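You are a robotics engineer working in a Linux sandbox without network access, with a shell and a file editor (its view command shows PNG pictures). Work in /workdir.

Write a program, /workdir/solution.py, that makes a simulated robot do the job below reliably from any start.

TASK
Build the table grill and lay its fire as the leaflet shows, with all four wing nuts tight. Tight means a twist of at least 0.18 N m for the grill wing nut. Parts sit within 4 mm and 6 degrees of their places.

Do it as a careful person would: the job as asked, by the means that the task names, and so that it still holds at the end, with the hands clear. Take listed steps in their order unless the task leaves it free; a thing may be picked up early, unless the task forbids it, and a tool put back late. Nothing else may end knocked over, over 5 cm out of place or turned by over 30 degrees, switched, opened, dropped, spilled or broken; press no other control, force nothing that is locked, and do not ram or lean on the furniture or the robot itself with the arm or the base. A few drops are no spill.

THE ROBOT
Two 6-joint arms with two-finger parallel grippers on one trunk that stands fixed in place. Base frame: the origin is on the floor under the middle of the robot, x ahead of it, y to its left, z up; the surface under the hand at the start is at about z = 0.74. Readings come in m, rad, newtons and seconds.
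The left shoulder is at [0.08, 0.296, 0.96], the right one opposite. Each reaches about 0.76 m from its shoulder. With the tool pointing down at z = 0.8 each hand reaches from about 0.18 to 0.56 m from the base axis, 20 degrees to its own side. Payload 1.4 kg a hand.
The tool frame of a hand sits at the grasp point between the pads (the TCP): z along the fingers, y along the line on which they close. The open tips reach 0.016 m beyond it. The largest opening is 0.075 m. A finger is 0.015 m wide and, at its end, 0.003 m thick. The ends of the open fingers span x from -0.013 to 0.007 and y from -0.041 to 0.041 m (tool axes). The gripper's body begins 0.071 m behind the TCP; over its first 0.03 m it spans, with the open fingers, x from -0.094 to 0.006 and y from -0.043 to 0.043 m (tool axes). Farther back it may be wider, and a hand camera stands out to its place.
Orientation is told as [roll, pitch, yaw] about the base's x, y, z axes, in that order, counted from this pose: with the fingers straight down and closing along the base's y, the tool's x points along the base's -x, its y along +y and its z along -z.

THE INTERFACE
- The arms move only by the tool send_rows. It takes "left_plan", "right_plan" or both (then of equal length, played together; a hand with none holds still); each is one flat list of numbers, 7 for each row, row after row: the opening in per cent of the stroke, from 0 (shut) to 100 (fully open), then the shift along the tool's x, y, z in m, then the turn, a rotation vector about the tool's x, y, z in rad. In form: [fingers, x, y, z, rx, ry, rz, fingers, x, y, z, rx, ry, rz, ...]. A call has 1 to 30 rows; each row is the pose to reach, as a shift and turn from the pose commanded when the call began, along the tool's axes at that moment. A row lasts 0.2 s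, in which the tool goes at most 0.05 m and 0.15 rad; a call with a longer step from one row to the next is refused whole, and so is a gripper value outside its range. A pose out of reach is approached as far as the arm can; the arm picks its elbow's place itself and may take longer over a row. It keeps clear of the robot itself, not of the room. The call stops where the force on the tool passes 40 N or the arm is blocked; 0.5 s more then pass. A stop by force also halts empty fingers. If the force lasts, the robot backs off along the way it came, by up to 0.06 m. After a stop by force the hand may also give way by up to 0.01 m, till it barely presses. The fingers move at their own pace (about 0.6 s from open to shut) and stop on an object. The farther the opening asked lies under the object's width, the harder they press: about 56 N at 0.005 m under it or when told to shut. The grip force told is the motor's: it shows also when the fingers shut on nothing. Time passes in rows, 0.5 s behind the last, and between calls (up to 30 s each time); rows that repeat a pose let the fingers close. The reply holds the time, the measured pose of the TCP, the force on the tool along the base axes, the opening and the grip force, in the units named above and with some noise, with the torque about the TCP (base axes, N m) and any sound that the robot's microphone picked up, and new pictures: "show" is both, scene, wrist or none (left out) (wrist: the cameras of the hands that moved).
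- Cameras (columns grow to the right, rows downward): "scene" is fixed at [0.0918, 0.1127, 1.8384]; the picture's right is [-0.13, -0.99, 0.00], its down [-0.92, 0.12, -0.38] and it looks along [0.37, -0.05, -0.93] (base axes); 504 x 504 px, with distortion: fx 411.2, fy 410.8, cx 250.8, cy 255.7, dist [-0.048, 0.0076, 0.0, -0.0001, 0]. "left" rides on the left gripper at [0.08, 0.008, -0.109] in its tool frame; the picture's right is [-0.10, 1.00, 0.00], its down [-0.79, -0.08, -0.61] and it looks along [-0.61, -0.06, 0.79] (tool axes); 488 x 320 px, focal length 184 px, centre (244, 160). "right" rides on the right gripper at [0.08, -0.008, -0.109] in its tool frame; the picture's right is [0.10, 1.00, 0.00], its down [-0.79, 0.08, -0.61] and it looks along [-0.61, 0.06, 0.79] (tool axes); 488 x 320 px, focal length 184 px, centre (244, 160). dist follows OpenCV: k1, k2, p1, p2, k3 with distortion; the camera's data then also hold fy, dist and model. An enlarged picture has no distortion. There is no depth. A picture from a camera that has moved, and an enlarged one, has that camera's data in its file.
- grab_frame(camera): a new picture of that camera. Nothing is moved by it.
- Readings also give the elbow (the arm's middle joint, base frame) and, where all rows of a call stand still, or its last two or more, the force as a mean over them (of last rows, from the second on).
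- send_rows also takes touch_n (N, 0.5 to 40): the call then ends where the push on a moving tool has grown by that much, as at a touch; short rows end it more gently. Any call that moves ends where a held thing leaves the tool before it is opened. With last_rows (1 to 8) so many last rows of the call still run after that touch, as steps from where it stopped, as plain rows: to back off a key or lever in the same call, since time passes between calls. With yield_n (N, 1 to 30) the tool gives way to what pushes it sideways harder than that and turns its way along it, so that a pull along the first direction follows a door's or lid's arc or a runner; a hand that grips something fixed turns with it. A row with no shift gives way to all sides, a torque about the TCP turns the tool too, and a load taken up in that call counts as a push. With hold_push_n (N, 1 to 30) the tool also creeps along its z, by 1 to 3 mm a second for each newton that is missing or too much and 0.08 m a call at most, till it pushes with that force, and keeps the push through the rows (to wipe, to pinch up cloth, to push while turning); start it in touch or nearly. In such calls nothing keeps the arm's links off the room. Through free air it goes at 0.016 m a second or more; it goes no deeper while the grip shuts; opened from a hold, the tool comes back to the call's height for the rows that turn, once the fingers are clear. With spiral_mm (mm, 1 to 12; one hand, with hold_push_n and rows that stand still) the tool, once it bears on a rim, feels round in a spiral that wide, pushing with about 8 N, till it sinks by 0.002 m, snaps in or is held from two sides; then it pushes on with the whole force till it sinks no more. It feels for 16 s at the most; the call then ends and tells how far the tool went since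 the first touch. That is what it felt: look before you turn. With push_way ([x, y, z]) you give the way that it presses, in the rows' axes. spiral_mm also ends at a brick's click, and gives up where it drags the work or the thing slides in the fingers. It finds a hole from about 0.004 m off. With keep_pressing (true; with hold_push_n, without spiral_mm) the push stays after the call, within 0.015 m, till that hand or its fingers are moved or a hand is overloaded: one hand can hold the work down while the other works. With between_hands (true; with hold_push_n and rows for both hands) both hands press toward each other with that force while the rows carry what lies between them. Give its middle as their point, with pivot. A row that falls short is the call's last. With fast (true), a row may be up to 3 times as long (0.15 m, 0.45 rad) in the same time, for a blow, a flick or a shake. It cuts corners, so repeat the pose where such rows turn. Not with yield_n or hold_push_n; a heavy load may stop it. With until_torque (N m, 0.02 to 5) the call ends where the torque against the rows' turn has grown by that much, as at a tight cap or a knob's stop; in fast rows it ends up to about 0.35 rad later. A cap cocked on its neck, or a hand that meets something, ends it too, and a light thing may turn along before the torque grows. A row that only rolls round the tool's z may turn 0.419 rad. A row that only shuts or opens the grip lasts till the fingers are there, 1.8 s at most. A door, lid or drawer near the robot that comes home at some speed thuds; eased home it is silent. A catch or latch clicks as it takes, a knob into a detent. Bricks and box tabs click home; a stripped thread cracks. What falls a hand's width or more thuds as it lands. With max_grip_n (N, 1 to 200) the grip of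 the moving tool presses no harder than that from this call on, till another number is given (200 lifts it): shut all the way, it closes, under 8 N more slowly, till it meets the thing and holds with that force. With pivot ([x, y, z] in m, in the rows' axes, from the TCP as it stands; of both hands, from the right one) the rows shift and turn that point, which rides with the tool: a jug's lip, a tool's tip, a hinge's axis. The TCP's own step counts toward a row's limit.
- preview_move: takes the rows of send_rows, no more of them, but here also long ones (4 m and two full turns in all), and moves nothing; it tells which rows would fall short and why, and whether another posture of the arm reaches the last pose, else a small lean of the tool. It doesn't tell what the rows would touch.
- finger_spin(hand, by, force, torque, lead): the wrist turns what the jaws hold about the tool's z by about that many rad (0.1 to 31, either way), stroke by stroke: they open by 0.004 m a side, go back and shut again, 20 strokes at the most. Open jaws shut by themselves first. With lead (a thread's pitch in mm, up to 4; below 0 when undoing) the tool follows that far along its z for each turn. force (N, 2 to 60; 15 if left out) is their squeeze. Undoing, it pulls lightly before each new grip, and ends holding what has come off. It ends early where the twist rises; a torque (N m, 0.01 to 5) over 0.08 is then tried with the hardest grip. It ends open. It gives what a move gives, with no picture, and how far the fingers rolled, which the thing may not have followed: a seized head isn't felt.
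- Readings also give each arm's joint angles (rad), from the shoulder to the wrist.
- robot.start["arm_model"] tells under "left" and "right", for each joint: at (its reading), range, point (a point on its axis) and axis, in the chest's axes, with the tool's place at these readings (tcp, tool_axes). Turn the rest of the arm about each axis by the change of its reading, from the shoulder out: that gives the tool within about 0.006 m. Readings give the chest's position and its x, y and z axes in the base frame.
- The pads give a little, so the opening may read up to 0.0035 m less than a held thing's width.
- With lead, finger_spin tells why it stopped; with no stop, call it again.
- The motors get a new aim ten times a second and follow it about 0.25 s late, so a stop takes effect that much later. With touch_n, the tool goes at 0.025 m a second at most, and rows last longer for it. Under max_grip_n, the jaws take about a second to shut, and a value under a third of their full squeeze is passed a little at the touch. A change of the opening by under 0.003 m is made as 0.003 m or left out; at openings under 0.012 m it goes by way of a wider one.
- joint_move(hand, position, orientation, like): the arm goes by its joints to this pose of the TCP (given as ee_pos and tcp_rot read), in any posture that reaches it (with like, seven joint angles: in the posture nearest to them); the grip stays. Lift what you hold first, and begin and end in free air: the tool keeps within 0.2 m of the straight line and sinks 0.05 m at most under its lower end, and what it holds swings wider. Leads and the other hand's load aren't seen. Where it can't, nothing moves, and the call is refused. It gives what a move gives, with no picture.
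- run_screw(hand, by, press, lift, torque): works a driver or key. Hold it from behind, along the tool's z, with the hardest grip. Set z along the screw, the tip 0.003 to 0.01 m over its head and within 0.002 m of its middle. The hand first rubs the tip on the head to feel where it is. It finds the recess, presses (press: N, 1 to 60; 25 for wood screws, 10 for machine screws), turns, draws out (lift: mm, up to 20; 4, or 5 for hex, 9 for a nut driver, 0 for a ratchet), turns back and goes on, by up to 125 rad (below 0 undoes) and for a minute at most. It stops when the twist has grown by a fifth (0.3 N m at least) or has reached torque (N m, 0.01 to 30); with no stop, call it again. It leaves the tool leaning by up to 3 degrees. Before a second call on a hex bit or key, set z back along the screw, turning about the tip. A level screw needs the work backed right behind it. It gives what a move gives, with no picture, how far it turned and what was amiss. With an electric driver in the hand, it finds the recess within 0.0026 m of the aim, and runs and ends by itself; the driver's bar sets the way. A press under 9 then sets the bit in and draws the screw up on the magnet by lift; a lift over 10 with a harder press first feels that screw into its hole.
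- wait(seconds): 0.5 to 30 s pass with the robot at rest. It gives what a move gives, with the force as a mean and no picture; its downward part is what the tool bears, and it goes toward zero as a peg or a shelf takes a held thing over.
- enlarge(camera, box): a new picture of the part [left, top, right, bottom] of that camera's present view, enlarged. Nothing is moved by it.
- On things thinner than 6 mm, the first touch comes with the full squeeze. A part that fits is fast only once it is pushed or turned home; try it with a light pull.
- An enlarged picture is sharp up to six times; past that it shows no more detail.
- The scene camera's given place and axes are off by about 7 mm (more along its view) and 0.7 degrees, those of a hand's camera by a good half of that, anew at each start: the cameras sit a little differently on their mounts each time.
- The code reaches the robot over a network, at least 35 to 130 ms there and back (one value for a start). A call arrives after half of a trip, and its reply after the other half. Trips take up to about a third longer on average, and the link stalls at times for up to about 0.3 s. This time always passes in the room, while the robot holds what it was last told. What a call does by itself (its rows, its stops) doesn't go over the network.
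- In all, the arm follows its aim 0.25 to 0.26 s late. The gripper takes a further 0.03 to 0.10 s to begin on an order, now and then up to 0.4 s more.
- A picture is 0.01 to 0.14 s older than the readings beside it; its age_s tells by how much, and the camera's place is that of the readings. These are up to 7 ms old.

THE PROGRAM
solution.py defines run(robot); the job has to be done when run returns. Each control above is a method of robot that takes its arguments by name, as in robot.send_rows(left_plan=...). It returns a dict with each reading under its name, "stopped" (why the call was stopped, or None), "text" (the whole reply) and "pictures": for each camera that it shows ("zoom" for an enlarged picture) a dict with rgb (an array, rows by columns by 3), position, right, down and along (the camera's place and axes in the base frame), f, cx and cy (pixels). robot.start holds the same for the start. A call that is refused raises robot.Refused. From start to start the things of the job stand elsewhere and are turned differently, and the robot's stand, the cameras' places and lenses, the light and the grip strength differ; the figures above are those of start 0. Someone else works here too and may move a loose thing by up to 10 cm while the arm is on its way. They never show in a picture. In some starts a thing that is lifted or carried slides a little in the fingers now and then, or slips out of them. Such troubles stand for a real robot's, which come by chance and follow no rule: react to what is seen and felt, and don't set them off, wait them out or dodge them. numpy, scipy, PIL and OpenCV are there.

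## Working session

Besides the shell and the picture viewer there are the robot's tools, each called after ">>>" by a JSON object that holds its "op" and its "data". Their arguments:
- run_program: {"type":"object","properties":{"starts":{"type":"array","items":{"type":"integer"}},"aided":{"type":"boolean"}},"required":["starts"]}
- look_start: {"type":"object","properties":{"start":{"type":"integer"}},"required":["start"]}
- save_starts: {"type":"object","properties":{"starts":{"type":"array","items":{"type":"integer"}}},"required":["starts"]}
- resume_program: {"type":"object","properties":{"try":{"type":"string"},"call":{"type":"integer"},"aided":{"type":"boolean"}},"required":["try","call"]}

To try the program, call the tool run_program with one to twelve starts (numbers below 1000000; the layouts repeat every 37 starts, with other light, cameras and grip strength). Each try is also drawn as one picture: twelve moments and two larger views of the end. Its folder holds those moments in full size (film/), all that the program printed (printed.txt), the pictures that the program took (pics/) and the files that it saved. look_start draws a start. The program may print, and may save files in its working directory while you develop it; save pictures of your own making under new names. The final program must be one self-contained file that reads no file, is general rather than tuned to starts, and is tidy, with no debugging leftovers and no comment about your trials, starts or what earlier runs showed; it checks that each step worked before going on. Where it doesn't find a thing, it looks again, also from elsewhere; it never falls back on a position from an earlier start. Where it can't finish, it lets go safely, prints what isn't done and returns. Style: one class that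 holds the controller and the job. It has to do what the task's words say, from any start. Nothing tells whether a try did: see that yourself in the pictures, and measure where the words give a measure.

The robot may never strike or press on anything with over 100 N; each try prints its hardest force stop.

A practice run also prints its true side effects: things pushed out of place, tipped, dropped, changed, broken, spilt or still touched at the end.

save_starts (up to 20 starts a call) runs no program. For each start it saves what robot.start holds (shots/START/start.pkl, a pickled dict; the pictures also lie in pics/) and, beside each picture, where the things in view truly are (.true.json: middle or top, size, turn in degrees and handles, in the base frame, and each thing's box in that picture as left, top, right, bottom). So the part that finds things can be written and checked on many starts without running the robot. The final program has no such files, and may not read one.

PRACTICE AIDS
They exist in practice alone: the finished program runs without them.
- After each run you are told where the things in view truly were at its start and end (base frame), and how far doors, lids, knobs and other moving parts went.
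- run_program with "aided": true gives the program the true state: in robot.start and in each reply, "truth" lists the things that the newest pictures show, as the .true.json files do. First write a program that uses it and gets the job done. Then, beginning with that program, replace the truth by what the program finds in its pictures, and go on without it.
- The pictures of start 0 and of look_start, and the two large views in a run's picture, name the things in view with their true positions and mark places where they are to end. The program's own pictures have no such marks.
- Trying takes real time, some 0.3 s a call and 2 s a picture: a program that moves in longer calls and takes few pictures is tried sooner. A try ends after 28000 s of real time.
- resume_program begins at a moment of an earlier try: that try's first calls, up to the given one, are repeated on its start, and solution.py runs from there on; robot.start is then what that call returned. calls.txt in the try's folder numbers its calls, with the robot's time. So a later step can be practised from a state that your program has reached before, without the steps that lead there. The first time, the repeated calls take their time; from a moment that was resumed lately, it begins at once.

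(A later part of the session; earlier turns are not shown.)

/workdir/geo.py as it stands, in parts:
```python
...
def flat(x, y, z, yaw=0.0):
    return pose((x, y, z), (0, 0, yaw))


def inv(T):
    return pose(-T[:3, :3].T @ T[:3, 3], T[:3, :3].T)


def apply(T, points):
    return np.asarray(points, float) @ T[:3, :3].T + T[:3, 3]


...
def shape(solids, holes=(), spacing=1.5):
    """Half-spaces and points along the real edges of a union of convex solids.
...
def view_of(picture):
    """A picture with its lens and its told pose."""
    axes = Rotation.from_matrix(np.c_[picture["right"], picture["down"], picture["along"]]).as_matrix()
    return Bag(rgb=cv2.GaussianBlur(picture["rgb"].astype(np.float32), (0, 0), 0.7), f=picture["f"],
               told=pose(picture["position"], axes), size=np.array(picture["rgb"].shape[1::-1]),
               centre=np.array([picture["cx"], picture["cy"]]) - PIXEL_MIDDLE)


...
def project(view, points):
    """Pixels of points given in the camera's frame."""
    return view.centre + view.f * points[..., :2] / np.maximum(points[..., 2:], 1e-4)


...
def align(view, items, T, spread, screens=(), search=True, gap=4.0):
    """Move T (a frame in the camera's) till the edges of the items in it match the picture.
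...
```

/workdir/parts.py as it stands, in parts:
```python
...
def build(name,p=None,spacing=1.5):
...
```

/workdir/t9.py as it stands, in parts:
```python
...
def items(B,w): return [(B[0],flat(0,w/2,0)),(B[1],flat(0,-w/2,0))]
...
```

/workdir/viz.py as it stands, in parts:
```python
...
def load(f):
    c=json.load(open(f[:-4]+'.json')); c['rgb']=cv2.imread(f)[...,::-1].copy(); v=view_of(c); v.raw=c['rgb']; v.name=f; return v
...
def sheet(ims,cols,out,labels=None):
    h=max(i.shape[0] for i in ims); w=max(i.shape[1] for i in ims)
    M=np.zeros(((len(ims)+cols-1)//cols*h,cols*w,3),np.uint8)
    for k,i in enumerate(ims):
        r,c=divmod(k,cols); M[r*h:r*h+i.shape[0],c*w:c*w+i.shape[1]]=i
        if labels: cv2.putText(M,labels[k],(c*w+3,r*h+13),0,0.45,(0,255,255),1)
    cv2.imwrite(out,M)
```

>>> {"op": "run_program", "data": {"starts": [0,1,3,4,5,6,8,9,11]}}

```text
start 0: the program ran to its end; ended at 30 s after 32 calls; force stops 0; side effects: none; picture: runs/011_start0/film.png
truly, at the start (base frame, m): grill foot plate middle [0.464, 0.054, 0.752], turned 90.0 degrees; ash pan middle [0.373, 0.306, 0.748], turned -151.0 degrees; grill leg middle [0.585, 0.231, 0.789], turned -90.0 degrees; grill leg middle [0.585, 0.187, 0.789], turned -90.0 degrees; grill leg middle [0.585, 0.143, 0.789], turned -90.0 degrees; grill leg middle [0.585, 0.099, 0.789], turned -90.0 degrees; fire bowl middle [0.59, 0.388, 0.762], turned 98.0 degrees; grill handle middle [0.304, -0.079, 0.747], turned 16.0 degrees; grill handle middle [0.262, 0.161, 0.747], turned 0.0 degrees; charcoal grate middle [0.587, -0.216, 0.747], turned -79.0 degrees; charcoal log middle [0.278, -0.306, 0.754], turned -96.0 degrees; charcoal log middle [0.357, -0.362,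 0.754], turned 96.0 degrees; charcoal log middle [0.436, -0.35, 0.754], turned 157.0 degrees; wood-wool firelighter middle [0.292, -0.183, 0.755], turned 140.0 degrees; wood-wool firelighter middle [0.3, -0.243, 0.755], turned -170.0 degrees; cooking rack middle [0.423, -0.176, 0.759], turned -103.0 degrees
truly, at the end (base frame, m): grill foot plate middle [0.464, 0.054, 0.752], turned 90.0 degrees; ash pan middle [0.373, 0.306, 0.748], turned -151.0 degrees; grill leg middle [0.585, 0.231, 0.789], turned -90.0 degrees; grill leg middle [0.585, 0.187, 0.789], turned -90.0 degrees; grill leg middle [0.585, 0.143, 0.789], turned -90.0 degrees; grill leg middle [0.585, 0.099, 0.789], turned -90.0 degrees; fire bowl middle [0.59, 0.388, 0.762], turned 98.0 degrees; grill handle middle [0.304, -0.079, 0.747], turned 16.0 degrees; grill handle middle [0.262, 0.161, 0.747], turned 0.0 degrees; charcoal grate middle [0.587, -0.216, 0.747], turned -79.0 degrees; charcoal log middle [0.278, -0.306, 0.754], turned -96.0 degrees; charcoal log middle [0.357, -0.362, 0.754], turned 96.0 degrees; charcoal log middle [0.436, -0.35, 0.754], turned 157.0 degrees; wood-wool firelighter middle [0.292, -0.183, 0.755], turned 140.0 degrees; wood-wool firelighter middle [0.3, -0.243, 0.755], turned -170.0 degrees; cooking rack middle [0.423, -0.176, 0.759], turned -103.0 degrees

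start 1: the program ran to its end; ended at 30 s after 32 calls; force stops 0; side effects: none; picture: runs/011_start1/film.png
truly, at the start (base frame, m): grill foot plate middle [0.4, 0.121, 0.752], turned -93.0 degrees; ash pan middle [0.297, 0.546, 0.748], turned -108.0 degrees; grill leg middle [0.535, 0.281, 0.789], turned -90.0 degrees; grill leg middle [0.535, 0.237, 0.789], turned -90.0 degrees; grill leg middle [0.535, 0.193, 0.789], turned -90.0 degrees; grill leg middle [0.535, 0.149, 0.789], turned -90.0 degrees; fire bowl middle [0.529, 0.493, 0.762], turned 64.0 degrees; grill handle middle [0.273, 0.197, 0.747], turned -15.0 degrees; grill handle middle [0.237, 0.009, 0.747], turned -13.0 degrees; charcoal grate middle [0.524, -0.173, 0.747], turned 168.0 degrees; charcoal log middle [0.21, -0.299, 0.754], turned 27.0 degrees; charcoal log middle [0.293, -0.278, 0.754], turned 97.0 degrees; charcoal log middle [0.61, -0.303, 0.754], turned -61.0 degrees; wood-wool firelighter middle [0.267, -0.126, 0.755], turned -56.0 degrees; wood-wool firelighter middle [0.291, -0.003, 0.755], turned -77.0 degrees; cooking rack middle [0.356, -0.12, 0.759], turned -98.0 degrees
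truly, at the end (base frame, m): grill foot plate middle [0.4, 0.121, 0.752], turned -93.0 degrees; ash pan middle [0.297, 0.546, 0.748], turned -108.0 degrees; grill leg middle [0.535, 0.281, 0.789], turned -90.0 degrees; grill leg middle [0.535, 0.237, 0.789], turned -90.0 degrees; grill leg middle [0.535, 0.193, 0.789], turned -90.0 degrees; grill leg middle [0.535, 0.149, 0.789], turned -90.0 degrees; fire bowl middle [0.529, 0.493, 0.762], turned 64.0 degrees; grill handle middle [0.273, 0.197, 0.747], turned -15.0 degrees; grill handle middle [0.237, 0.009, 0.747], turned -13.0 degrees; charcoal grate middle [0.524, -0.173, 0.747], turned 168.0 degrees; charcoal log middle [0.21, -0.299, 0.754], turned 27.0 degrees; charcoal log middle [0.293, -0.278, 0.754], turned 97.0 degrees; charcoal log middle [0.61, -0.303, 0.754], turned -61.0 degrees; wood-wool firelighter middle [0.267, -0.126, 0.755], turned -56.0 degrees; wood-wool firelighter middle [0.291, -0.003, 0.755], turned -77.0 degrees; cooking rack middle [0.356, -0.12, 0.759], turned -98.0 degrees

start 3: the program ran to its end; ended at 30 s after 31 calls; force stops 0; side effects: none; picture: runs/011_start3/film.png
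truly, at the start (base frame, m): grill foot plate middle [0.364, 0.094, 0.752], turned -93.0 degrees; ash pan middle [0.343, 0.347, 0.748], turned -96.0 degrees; grill leg middle [0.535, 0.181, 0.789], turned -90.0 degrees; grill leg middle [0.535, 0.137, 0.789], turned -90.0 degrees; grill leg middle [0.535, 0.093, 0.789], turned -90.0 degrees; grill leg middle [0.535, 0.049, 0.789], turned -90.0 degrees; fire bowl middle [0.553, 0.405, 0.762], turned -38.0 degrees; grill handle middle [0.227, 0.08, 0.747], turned 8.0 degrees; grill handle middle [0.228, -0.177, 0.747], turned -13.0 degrees; charcoal grate middle [0.372, -0.442, 0.747], turned 172.0 degrees; charcoal log middle [0.483, -0.161, 0.754], turned -85.0 degrees; charcoal log middle [0.241, -0.353, 0.754], turned 155.0 degrees; charcoal log middle [0.512, -0.412, 0.754], turned -158.0 degrees; wood-wool firelighter middle [0.588, -0.313, 0.755], turned 151.0 degrees; wood-wool firelighter middle [0.249, -0.061, 0.755], turned 86.0 degrees; cooking rack middle [0.362, -0.151, 0.759], turned 104.0 degrees
truly, at the end (base frame, m): grill foot plate middle [0.364, 0.094, 0.752], turned -93.0 degrees; ash pan middle [0.343, 0.347, 0.748], turned -96.0 degrees; grill leg middle [0.535, 0.181, 0.789], turned -90.0 degrees; grill leg middle [0.535, 0.137, 0.789], turned -90.0 degrees; grill leg middle [0.535, 0.093, 0.789], turned -90.0 degrees; grill leg middle [0.535, 0.049, 0.789], turned -90.0 degrees; fire bowl middle [0.553, 0.405, 0.762], turned -38.0 degrees; grill handle middle [0.227, 0.08, 0.747], turned 8.0 degrees; grill handle middle [0.228, -0.177, 0.747], turned -13.0 degrees; charcoal grate middle [0.372, -0.442, 0.747], turned 172.0 degrees; charcoal log middle [0.483, -0.161, 0.754], turned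 -85.0 degrees; charcoal log middle [0.241, -0.353, 0.754], turned 155.0 degrees; charcoal log middle [0.512, -0.412, 0.754], turned -158.0 degrees; wood-wool firelighter middle [0.588, -0.313, 0.755], turned 151.0 degrees; wood-wool firelighter middle [0.249, -0.061, 0.755], turned 86.0 degrees; cooking rack middle [0.362, -0.151, 0.759], turned 104.0 degrees

start 4: the program ran to its end; ended at 30 s after 31 calls; force stops 0; side effects: none; picture: runs/011_start4/film.png
truly, at the start (base frame, m): grill foot plate middle [0.411, 0.11, 0.752], turned -90.0 degrees; ash pan middle [0.364, 0.473, 0.748], turned -92.0 degrees; grill leg middle [0.535, 0.281, 0.789], turned -90.0 degrees; grill leg middle [0.535, 0.237, 0.789], turned -90.0 degrees; grill leg middle [0.535, 0.193, 0.789], turned -90.0 degrees; grill leg middle [0.535, 0.149, 0.789], turned -90.0 degrees; fire bowl middle [0.557, 0.487, 0.762], turned -156.0 degrees; grill handle middle [0.266, 0.238, 0.747], turned -178.0 degrees; grill handle middle [0.215, 0.004, 0.747], turned -4.0 degrees; charcoal grate middle [0.511, -0.129, 0.747], turned 81.0 degrees; charcoal log middle [0.235, -0.247, 0.754], turned 25.0 degrees; charcoal log middle [0.576, -0.29, 0.754], turned 58.0 degrees; charcoal log middle [0.392, -0.257, 0.754], turned 30.0 degrees; wood-wool firelighter middle [0.264, -0.054, 0.755], turned 154.0 degrees; wood-wool firelighter middle [0.285, -0.326, 0.755], turned 31.0 degrees; cooking rack middle [0.367, -0.111, 0.759], turned -92.0 degrees
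truly, at the end (base frame, m): grill foot plate middle [0.411, 0.11, 0.752], turned -90.0 degrees; ash pan middle [0.364, 0.473, 0.748], turned -92.0 degrees; grill leg middle [0.535, 0.281, 0.789], turned -90.0 degrees; grill leg middle [0.535, 0.237, 0.789], turned -90.0 degrees; grill leg middle [0.535, 0.193, 0.789], turned -90.0 degrees; grill leg middle [0.535, 0.149, 0.789], turned -90.0 degrees; fire bowl middle [0.557, 0.487, 0.762], turned -156.0 degrees; grill handle middle [0.266, 0.238, 0.747], turned -178.0 degrees; grill handle middle [0.215, 0.004, 0.747], turned -4.0 degrees; charcoal grate middle [0.511, -0.129, 0.747], turned 81.0 degrees; charcoal log middle [0.235, -0.247, 0.754], turned 25.0 degrees; charcoal log middle [0.576, -0.29, 0.754], turned 58.0 degrees; charcoal log middle [0.392, -0.257, 0.754], turned 30.0 degrees; wood-wool firelighter middle [0.264, -0.054, 0.755], turned 154.0 degrees; wood-wool firelighter middle [0.285, -0.326, 0.755], turned 31.0 degrees; cooking rack middle [0.367, -0.111, 0.759], turned -92.0 degrees

start 5: the program ran to its end; ended at 28 s after 31 calls; force stops 0; side effects: none; picture: runs/011_start5/film.png
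truly, at the start (base frame, m): grill foot plate middle [0.331, 0.032, 0.752], turned 91.0 degrees; ash pan middle [0.26, 0.323, 0.748], turned -91.0 degrees; grill leg middle [0.485, 0.181, 0.789], turned -90.0 degrees; grill leg middle [0.485, 0.137, 0.789], turned -90.0 degrees; grill leg middle [0.485, 0.093, 0.789], turned -90.0 degrees; grill leg middle [0.485, 0.049, 0.789], turned -90.0 degrees; fire bowl middle [0.491, 0.354, 0.762], turned 107.0 degrees; grill handle middle [0.184, 0.093, 0.747], turned 9.0 degrees; grill handle middle [0.194, -0.103, 0.747], turned -18.0 degrees; charcoal grate middle [0.604, -0.309, 0.747], turned -162.0 degrees; charcoal log middle [0.228, -0.289, 0.754], turned -149.0 degrees; charcoal log middle [0.514, -0.181, 0.754], turned -23.0 degrees; charcoal log middle [0.277, -0.427, 0.754], turned -144.0 degrees; wood-wool firelighter middle [0.342, -0.458, 0.755], turned -150.0 degrees; wood-wool firelighter middle [0.448, -0.152, 0.755], turned 179.0 degrees; cooking rack middle [0.363, -0.248, 0.759], turned -82.0 degrees
truly, at the end (base frame, m): grill foot plate middle [0.331, 0.032, 0.752], turned 91.0 degrees; ash pan middle [0.26, 0.323, 0.748], turned -91.0 degrees; grill leg middle [0.485, 0.181, 0.789], turned -90.0 degrees; grill leg middle [0.485, 0.137, 0.789], turned -90.0 degrees; grill leg middle [0.485, 0.093, 0.789], turned -90.0 degrees; grill leg middle [0.485, 0.049, 0.789], turned -90.0 degrees; fire bowl middle [0.491, 0.354, 0.762], turned 107.0 degrees; grill handle middle [0.184, 0.093, 0.747], turned 9.0 degrees; grill handle middle [0.194, -0.103, 0.747], turned -18.0 degrees; charcoal grate middle [0.604, -0.309, 0.747], turned -162.0 degrees; charcoal log middle [0.228, -0.289, 0.754],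 turned -149.0 degrees; charcoal log middle [0.514, -0.181, 0.754], turned -23.0 degrees; charcoal log middle [0.277, -0.427, 0.754], turned -144.0 degrees; wood-wool firelighter middle [0.342, -0.458, 0.755], turned -150.0 degrees; wood-wool firelighter middle [0.448, -0.152, 0.755], turned 179.0 degrees; cooking rack middle [0.363, -0.248, 0.759], turned -82.0 degrees

start 6: the program ran to its end; ended at 31 s after 31 calls; force stops 0; side effects: none; picture: runs/011_start6/film.png
truly, at the start (base frame, m): grill foot plate middle [0.509, 0.073, 0.752], turned -89.0 degrees; ash pan middle [0.483, 0.395, 0.748], turned -172.0 degrees; grill leg middle [0.635, 0.231, 0.789], turned -90.0 degrees; grill leg middle [0.635, 0.187, 0.789], turned -90.0 degrees; grill leg middle [0.635, 0.143, 0.789], turned -90.0 degrees; grill leg middle [0.635, 0.099, 0.789], turned -90.0 degrees; fire bowl middle [0.714, 0.438, 0.762], turned 20.0 degrees; grill handle middle [0.413, 0.226, 0.747], turned -89.0 degrees; grill handle middle [0.374, 0.04, 0.747], turned 0.0 degrees; charcoal grate middle [0.596, -0.209, 0.747], turned 86.0 degrees; charcoal log middle [0.361, -0.347, 0.754], turned -94.0 degrees; charcoal log middle [0.669, -0.333, 0.754], turned 112.0 degrees; charcoal log middle [0.339, -0.252, 0.754], turned -31.0 degrees; wood-wool firelighter middle [0.521, -0.364, 0.755], turned -179.0 degrees; wood-wool firelighter middle [0.327, -0.016, 0.755], turned 34.0 degrees; cooking rack middle [0.458, -0.202, 0.759], turned -97.0 degrees
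truly, at the end (base frame, m): grill foot plate middle [0.509, 0.073, 0.752], turned -89.0 degrees; ash pan middle [0.483, 0.395, 0.748], turned -172.0 degrees; grill leg middle [0.635, 0.231, 0.789], turned -90.0 degrees; grill leg middle [0.635, 0.187, 0.789], turned -90.0 degrees; grill leg middle [0.635, 0.143, 0.789], turned -90.0 degrees; grill leg middle [0.635, 0.099, 0.789], turned -90.0 degrees; fire bowl middle [0.714, 0.438, 0.762], turned 20.0 degrees; grill handle middle [0.413, 0.226, 0.747], turned -89.0 degrees; grill handle middle [0.374, 0.04, 0.747], turned 0.0 degrees; charcoal grate middle [0.596, -0.209, 0.747], turned 86.0 degrees; charcoal log middle [0.361, -0.347, 0.754], turned -94.0 degrees; charcoal log middle [0.669, -0.333, 0.754], turned 112.0 degrees; charcoal log middle [0.339, -0.252, 0.754], turned -31.0 degrees; wood-wool firelighter middle [0.521, -0.364, 0.755], turned -179.0 degrees; wood-wool firelighter middle [0.327, -0.016, 0.755], turned 34.0 degrees; cooking rack middle [0.458, -0.202, 0.759], turned -97.0 degrees

start 8: the program ran to its end; ended at 31 s after 31 calls; force stops 0; side effects: none; picture: runs/011_start8/film.png
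truly, at the start (base frame, m): grill foot plate middle [0.491, 0.065, 0.752], turned -98.0 degrees; ash pan middle [0.378, 0.516, 0.748], turned -111.0 degrees; grill leg middle [0.635, 0.181, 0.789], turned -90.0 degrees; grill leg middle [0.635, 0.137, 0.789], turned -90.0 degrees; grill leg middle [0.635, 0.093, 0.789], turned -90.0 degrees; grill leg middle [0.635, 0.049, 0.789], turned -90.0 degrees; fire bowl middle [0.547, 0.343, 0.762], turned -94.0 degrees; grill handle middle [0.326, -0.107, 0.747], turned 9.0 degrees; grill handle middle [0.464, -0.118, 0.747], turned 94.0 degrees; charcoal grate middle [0.657, -0.25, 0.747], turned -117.0 degrees; charcoal log middle [0.335, -0.415, 0.754], turned 76.0 degrees; charcoal log middle [0.578, -0.393, 0.754], turned -43.0 degrees; charcoal log middle [0.411, -0.411, 0.754], turned -172.0 degrees; wood-wool firelighter middle [0.321, -0.31, 0.755], turned 145.0 degrees; wood-wool firelighter middle [0.496, -0.368, 0.755], turned 125.0 degrees; cooking rack middle [0.418, -0.252, 0.759], turned 92.0 degrees
truly, at the end (base frame, m): grill foot plate middle [0.491, 0.065, 0.752], turned -98.0 degrees; ash pan middle [0.378, 0.516, 0.748], turned -111.0 degrees; grill leg middle [0.635, 0.181, 0.789], turned -90.0 degrees; grill leg middle [0.635, 0.137, 0.789], turned -90.0 degrees; grill leg middle [0.635, 0.093, 0.789], turned -90.0 degrees; grill leg middle [0.635, 0.049, 0.789], turned -90.0 degrees; fire bowl middle [0.547, 0.343, 0.762], turned -94.0 degrees; grill handle middle [0.326, -0.107, 0.747], turned 9.0 degrees; grill handle middle [0.464, -0.118, 0.747], turned 94.0 degrees; charcoal grate middle [0.657, -0.25, 0.747], turned -117.0 degrees; charcoal log middle [0.335, -0.415, 0.754],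 turned 76.0 degrees; charcoal log middle [0.578, -0.393, 0.754], turned -43.0 degrees; charcoal log middle [0.411, -0.411, 0.754], turned -172.0 degrees; wood-wool firelighter middle [0.321, -0.31, 0.755], turned 145.0 degrees; wood-wool firelighter middle [0.496, -0.368, 0.755], turned 125.0 degrees; cooking rack middle [0.418, -0.252, 0.759], turned 92.0 degrees

start 9: the program ran to its end; ended at 29 s after 31 calls; force stops 0; side effects: none; picture: runs/011_start9/film.png
truly, at the start (base frame, m): grill foot plate middle [0.415, 0.14, 0.752], turned -99.0 degrees; ash pan middle [0.325, 0.5, 0.748], turned 96.0 degrees; grill leg middle [0.535, 0.281, 0.789], turned -90.0 degrees; grill leg middle [0.535, 0.237, 0.789], turned -90.0 degrees; grill leg middle [0.535, 0.193, 0.789], turned -90.0 degrees; grill leg middle [0.535, 0.149, 0.789], turned -90.0 degrees; fire bowl middle [0.507, 0.472, 0.762], turned -97.0 degrees; grill handle middle [0.257, 0.372, 0.747], turned -95.0 degrees; grill handle middle [0.215, 0.003, 0.747], turned -166.0 degrees; charcoal grate middle [0.581, -0.139, 0.747], turned 100.0 degrees; charcoal log middle [0.54, -0.261, 0.754], turned -90.0 degrees; charcoal log middle [0.289, -0.271, 0.754], turned -42.0 degrees; charcoal log middle [0.606, 0.039, 0.754], turned -64.0 degrees; wood-wool firelighter middle [0.233, 0.116, 0.755], turned 176.0 degrees; wood-wool firelighter middle [0.391, -0.266, 0.755], turned -103.0 degrees; cooking rack middle [0.358, -0.104, 0.759], turned -43.0 degrees
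truly, at the end (base frame, m): grill foot plate middle [0.415, 0.14, 0.752], turned -99.0 degrees; ash pan middle [0.325, 0.5, 0.748], turned 96.0 degrees; grill leg middle [0.535, 0.281, 0.789], turned -90.0 degrees; grill leg middle [0.535, 0.237, 0.789], turned -90.0 degrees; grill leg middle [0.535, 0.193, 0.789], turned -90.0 degrees; grill leg middle [0.535, 0.149, 0.789], turned -90.0 degrees; fire bowl middle [0.507, 0.472, 0.762], turned -97.0 degrees; grill handle middle [0.257, 0.372, 0.747], turned -95.0 degrees; grill handle middle [0.215, 0.003, 0.747], turned -166.0 degrees; charcoal grate middle [0.581, -0.139, 0.747], turned 100.0 degrees; charcoal log middle [0.54, -0.261, 0.754], turned -90.0 degrees; charcoal log middle [0.289, -0.271, 0.754], turned -42.0 degrees; charcoal log middle [0.606, 0.039, 0.754], turned -64.0 degrees; wood-wool firelighter middle [0.233, 0.116, 0.755], turned 176.0 degrees; wood-wool firelighter middle [0.391, -0.266, 0.755], turned -103.0 degrees; cooking rack middle [0.358, -0.104, 0.759], turned -43.0 degrees

start 11: the program ran to its end; ended at 30 s after 31 calls; force stops 0; side effects: none; picture: runs/011_start11/film.png
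truly, at the start (base frame, m): grill foot plate middle [0.403, -0.028, 0.752], turned -88.0 degrees; ash pan middle [0.339, 0.346, 0.748], turned -89.0 degrees; grill leg middle [0.535, 0.131, 0.789], turned -90.0 degrees; grill leg middle [0.535, 0.087, 0.789], turned -90.0 degrees; grill leg middle [0.535, 0.043, 0.789], turned -90.0 degrees; grill leg middle [0.535, -0.001, 0.789], turned -90.0 degrees; fire bowl middle [0.511, 0.34, 0.762], turned 70.0 degrees; grill handle middle [0.273, -0.074, 0.747], turned -12.0 degrees; grill handle middle [0.25, -0.271, 0.747], turned 150.0 degrees; charcoal grate middle [0.477, -0.314, 0.747], turned -91.0 degrees; charcoal log middle [0.314, -0.46, 0.754], turned 123.0 degrees; charcoal log middle [0.43, -0.528, 0.754], turned 140.0 degrees; charcoal log middle [0.637, -0.457, 0.754], turned 18.0 degrees; wood-wool firelighter middle [0.264, 0.071, 0.755], turned 58.0 degrees; wood-wool firelighter middle [0.558, -0.289, 0.755], turned 170.0 degrees; cooking rack middle [0.365, -0.265, 0.759], turned -90.0 degrees
truly, at the end (base frame, m): grill foot plate middle [0.403, -0.028, 0.752], turned -88.0 degrees; ash pan middle [0.339, 0.346, 0.748], turned -89.0 degrees; grill leg middle [0.535, 0.131, 0.789], turned -90.0 degrees; grill leg middle [0.535, 0.087, 0.789], turned -90.0 degrees; grill leg middle [0.535, 0.043, 0.789], turned -90.0 degrees; grill leg middle [0.535, -0.001, 0.789], turned -90.0 degrees; fire bowl middle [0.511, 0.34, 0.762], turned 70.0 degrees; grill handle middle [0.273, -0.074, 0.747], turned -12.0 degrees; grill handle middle [0.25, -0.271, 0.747], turned 150.0 degrees; charcoal grate middle [0.477, -0.314, 0.747], turned -91.0 degrees; charcoal log middle [0.314, -0.46, 0.754], turned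 123.0 degrees; charcoal log middle [0.43, -0.528, 0.754], turned 140.0 degrees; charcoal log middle [0.637, -0.457, 0.754], turned 18.0 degrees; wood-wool firelighter middle [0.264, 0.071, 0.755], turned 58.0 degrees; wood-wool firelighter middle [0.558, -0.289, 0.755], turned 170.0 degrees; cooking rack middle [0.365, -0.265, 0.759], turned -90.0 degrees
```

```bash
cd /workdir; cat > t12.py <<'E'
from viz import *
def stitch(tiles):
    f=max(t['f'] for t in tiles)
    boxes=np.array([(np.array([[0,0],t['rgb'].shape[1::-1]])-[t['cx'],t['cy']])*f/t['f'] for t in tiles])
    lo=boxes[:,0].min(0); size=(boxes[:,1].max(0)-lo).astype(int); rgb=np.zeros((size[1],size[0],3),np.uint8)
    for t,b in zip(tiles,boxes):
        s=f/t['f']; M=np.c_[np.eye(2)*s,b[0]-lo+(s-1)/2]
        cv2.warpAffine(t['rgb'],M,tuple(size.tolist()),rgb,cv2.INTER_LINEAR,cv2.BORDER_TRANSPARENT)
    return {**tiles[0],'rgb':rgb,'f':f,'cx':-lo[0],'cy':-lo[1]}
def layer(view,C,z,lo,hi,cell):
    K=np.array([[view.f,0,view.centre[0]],[0,view.f,view.centre[1]],[0,0,1]])
    H=K@inv(C)[:3]@np.array([[0,cell,lo[0]],[cell,0,lo[1]],[0,0,z],[0,0,1]])
    n=((np.array(hi)-lo)/cell).astype(int)
    return cv2.warpPerspective(view.rgb,H,(int(n[1]),int(n[0])),flags=cv2.INTER_LINEAR|cv2.WARP_INVERSE_MAP)
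if __name__=='__main__':
  ims=[]
  for s in (0,1,3,4,5,6,8,9,11):
    o=pickle.load(open(f'runs/011_start{s}/survey.pkl','rb')); v=view_of(stitch(o[0][1]))
    ims.append(layer(v,v.told,.745,(.1,-.7),(.85,.75),.0016)[::-1,::-1,::-1].astype(np.uint8))
  o=pickle.load(open(f'runs/011_start5/survey.pkl','rb')); v=view_of(stitch(o[3][1])); ims.append(layer(v,v.told,.745,(.1,-.7),(.85,.75),.0016)[::-1,::-1,::-1].astype(np.uint8))
  sheet(ims[1:3]+ims[3:7]+ims[7:8]+ims[9:],2,'v/a.png')
E
python3 t12.py
```

```text
(no output)
```

View /workdir/v/a.png

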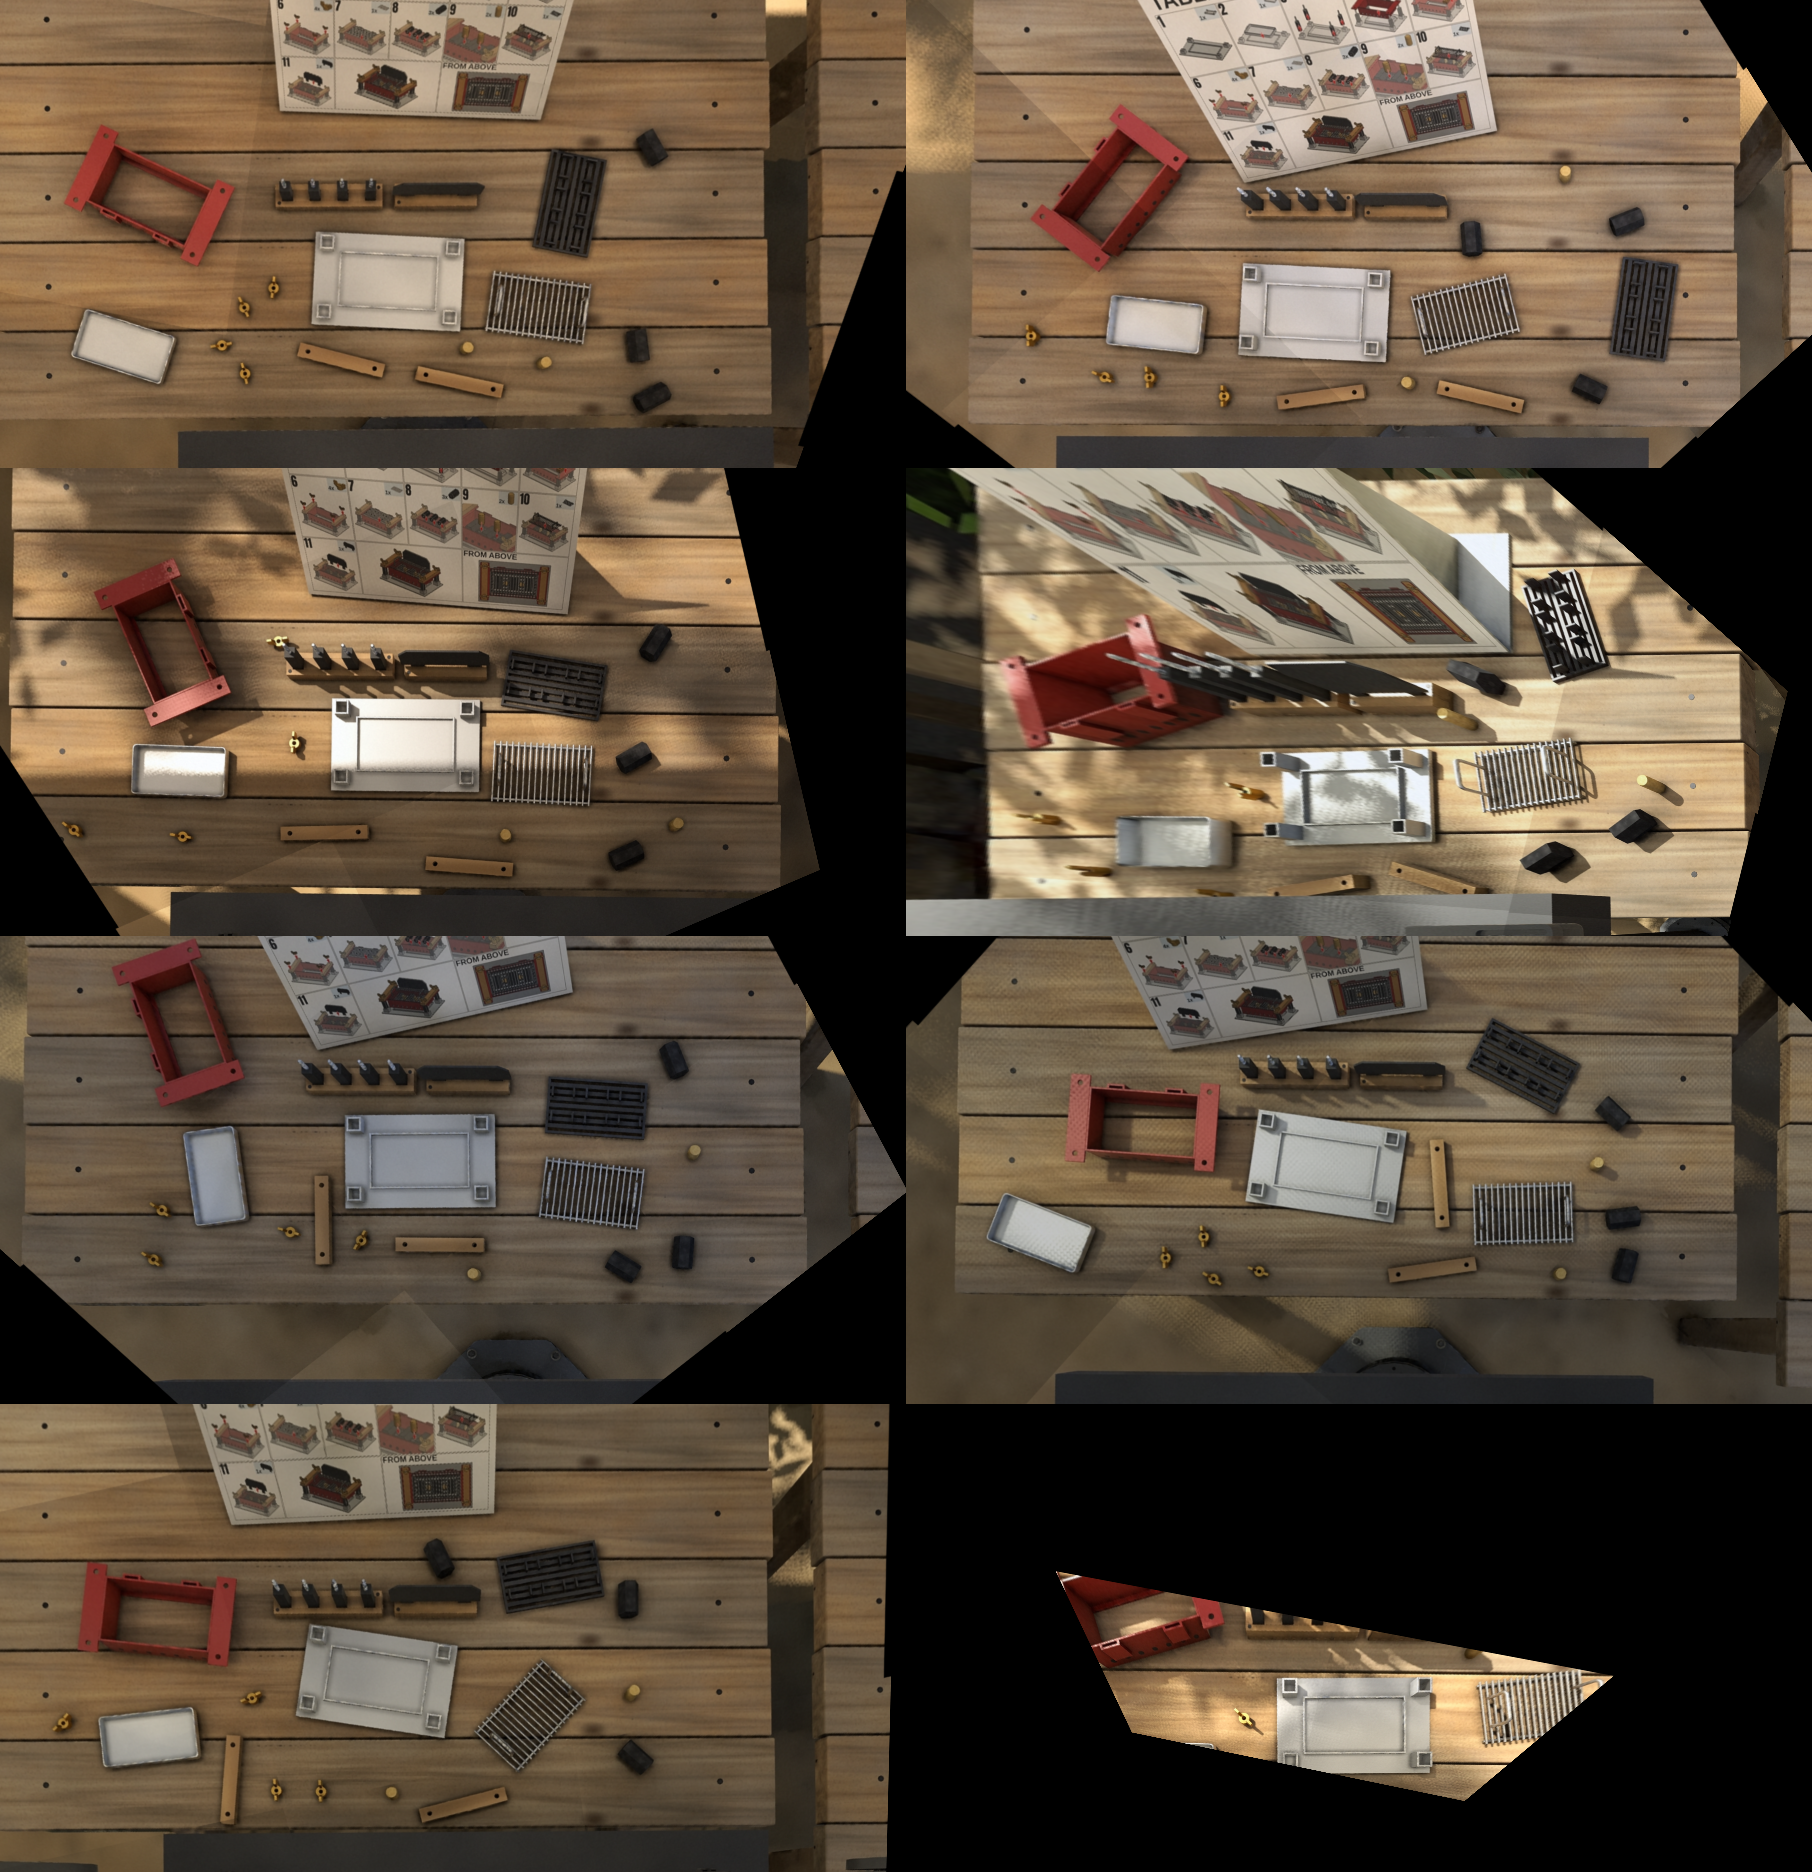

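```bash
cd /workdir; cat > t13.py <<'E'
from t12 import *; from parts import *
NM={'plate':'plate','pan':'pan','leg':'leg','bowl':'bowl','handle':'handle','grate':'grate','log':'log','firelighter':'lighter','rack':'rack'}
B={n:build(n) for n in P0}
def tint(rgb):
    L=np.log(rgb+4); return np.stack([L[...,0]-L[...,1],L[...,1]-L[...,2],L[...,1]],-1)
for s in (0,1,3,4,5,6,8,9,11):
    o=pickle.load(open(f'runs/011_start{s}/survey.pkl','rb')); v=view_of(stitch(o[0][1])); tr=json.load(open(f'shots/{s}/pics/000_scene.true.json'))['things']
    R=layer(v,v.told,.745,(.25,-.5),(.7,.6),.002); t=tint(R[R.sum(2)>0]); w=np.median(t,0); red=t[np.abs(t-w)[:,:2].max(1)<.2]-w
    S=f'{s} wood {w.round(2)} sd {red.std(0).round(2)} '; res={}
    for t in tr:
        n=NM.get(t['name'].split()[-1])
        if n in(None,'leg','rack'): continue
        W=flat(*t['centre'][:2],.74,np.radians(t['yaw'])); T=inv(v.told)@W
        T=align(v,[(B[n],np.eye(4))],T,np.diag([.007,.007,.001,.002,.002,.02])).T
        P={'plate':[(x,y,4) for x in(-60,0,60) for y in(-55,-20,20,55)],'pan':[(x,y,2) for x in(-40,0,40) for y in(-15,15)],'bowl':[(x,y,45) for x in(-100,100) for y in(-30,0,30)],'handle':[(0,y,14) for y in(-40,-20,0,20,40)],'grate':[(x,y,5) for x in(-50,0,50) for y in(-33,0,33)],'log':[(0,y,28) for y in(-15,0,15)],'lighter':[(x,0,30) for x in(-3,0,3)]}[n]
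        px=project(v,apply(T,np.array(P)*MM)).round().astype(int); res.setdefault(n,[]).extend(tint(v.rgb[px[:,1],px[:,0]])-w)
    t=tint(R)-w; k=np.argsort(-(t[...,1]*(R.sum(2)>60)).ravel())[:80]; res['nut']=t.reshape(-1,3)[k]
    print(S,' '.join(n[:5]+'(%.2f %.2f %.1f)'%tuple(np.median(r,0)) for n,r in res.items()))
E
python3 t13.py
```

```text
0 wood [0.16 0.28 4.83] sd [0.04 0.06 0.35]  plate(-0.17 -0.26 0.4) pan(-0.17 -0.25 0.7) bowl(0.64 -0.21 -0.4) handl(0.10 0.18 0.0) grate(-0.16 -0.29 -0.6) log(-0.14 -0.24 -0.8) light(0.04 0.29 0.1) nut(0.23 0.85 -0.6)
1 wood [0.25 0.34 4.63] sd [0.05 0.07 0.33]  plate(-0.18 -0.23 0.6) pan(-0.18 -0.24 0.6) bowl(0.70 -0.18 -0.5) handl(0.08 0.15 0.1) grate(-0.17 -0.26 -0.6) log(-0.16 -0.24 -0.9) light(-0.01 0.26 0.4) nut(0.15 0.56 -0.4)
3 wood [0.2  0.23 4.8 ] sd [0.06 0.09 0.36]  plate(-0.16 -0.21 0.5) pan(-0.15 -0.18 0.5) bowl(0.68 -0.20 -0.6) handl(0.10 0.17 -0.0) grate(-0.16 -0.27 -0.5) log(-0.15 -0.25 -0.8) light(0.02 0.14 0.0) nut(0.26 0.94 -0.7)
4 wood [0.23 0.31 4.42] sd [0.05 0.08 0.47]  plate(-0.19 -0.25 1.0) pan(-0.20 -0.26 0.9) bowl(0.48 -0.20 -0.1) handl(0.10 0.16 -0.0) grate(-0.15 -0.24 -0.3) log(-0.12 -0.24 -0.9) light(0.03 0.26 0.2) nut(0.25 0.65 -0.5)
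5 wood [0.14 0.24 4.88] sd [0.07 0.1  0.52]  plate(-0.15 -0.20 0.5) pan(-0.14 -0.18 0.3) bowl(0.45 -0.14 -0.4) handl(0.09 0.16 -0.1) grate(-0.14 -0.22 0.4) log(-0.13 -0.21 -0.5) light(-0.07 0.16 0.5) nut(0.34 1.07 -0.6)
6 wood [0.12 0.16 4.43] sd [0.05 0.08 0.34]  plate(-0.15 -0.21 0.5) pan(-0.15 -0.19 0.6) bowl(0.73 -0.20 -0.5) handl(0.10 0.17 0.1) grate(-0.15 -0.26 -0.5) log(-0.14 -0.27 -0.9) light(0.07 0.11 -0.0) nut(0.26 0.84 -0.7)
8 wood [0.14 0.23 4.54] sd [0.05 0.08 0.37]  plate(-0.15 -0.21 0.7) pan(-0.14 -0.21 0.7) bowl(0.44 -0.11 -0.0) handl(0.09 0.16 0.1) grate(-0.15 -0.26 -0.5) log(-0.15 -0.29 -1.0) light(0.00 0.23 0.3) nut(0.21 0.62 -0.6)
9 wood [0.2  0.31 4.48] sd [0.05 0.07 0.34]  plate(-0.18 -0.26 0.5) pan(-0.18 -0.25 0.7) bowl(0.68 -0.18 -0.5) handl(0.08 0.15 0.1) grate(-0.17 -0.27 -0.7) log(-0.15 -0.26 -0.9) light(-0.00 0.28 0.4) nut(0.20 0.58 -0.5)
11 wood [0.16 0.23 4.76] sd [0.06 0.09 0.37]  plate(-0.16 -0.22 0.5) pan(-0.15 -0.20 0.5) bowl(0.66 -0.18 -0.5) handl(0.10 0.16 -0.0) grate(-0.17 -0.31 -0.6) log(-0.16 -0.27 -0.8) light(0.01 0.24 0.4) nut(0.20 0.71 -0.6)
```

```bash
cd /workdir; ls; wc -l *.py
```

```text
__pycache__
cal0.pkl
cal2.pkl
cal4.pkl
cal5.pkl
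closeups.py
cu.pkl
dev.py
dev2.py
geo.py
kin.py
mont.py
parfit.py
parts.py
pics
plan.pkl
runs
shots
solution.py
start0
t1.py
t10.py
t11.py
t12.py
t13.py
t2.py
t3.py
t4.py
t5.py
t6.py
t7.py
t8.py
t9.py
v
viz.py
   30 closeups.py
   42 dev.py
   55 dev2.py
  303 geo.py
   24 kin.py
   13 mont.py
   31 parfit.py
   44 parts.py
   23 solution.py
   17 t1.py
   16 t10.py
   11 t11.py
   21 t12.py
   18 t13.py
   23 t2.py
   16 t3.py
   25 t4.py
   16 t5.py
   46 t6.py
   21 t7.py
   19 t8.py
   60 t9.py
   25 viz.py
  899 total
```

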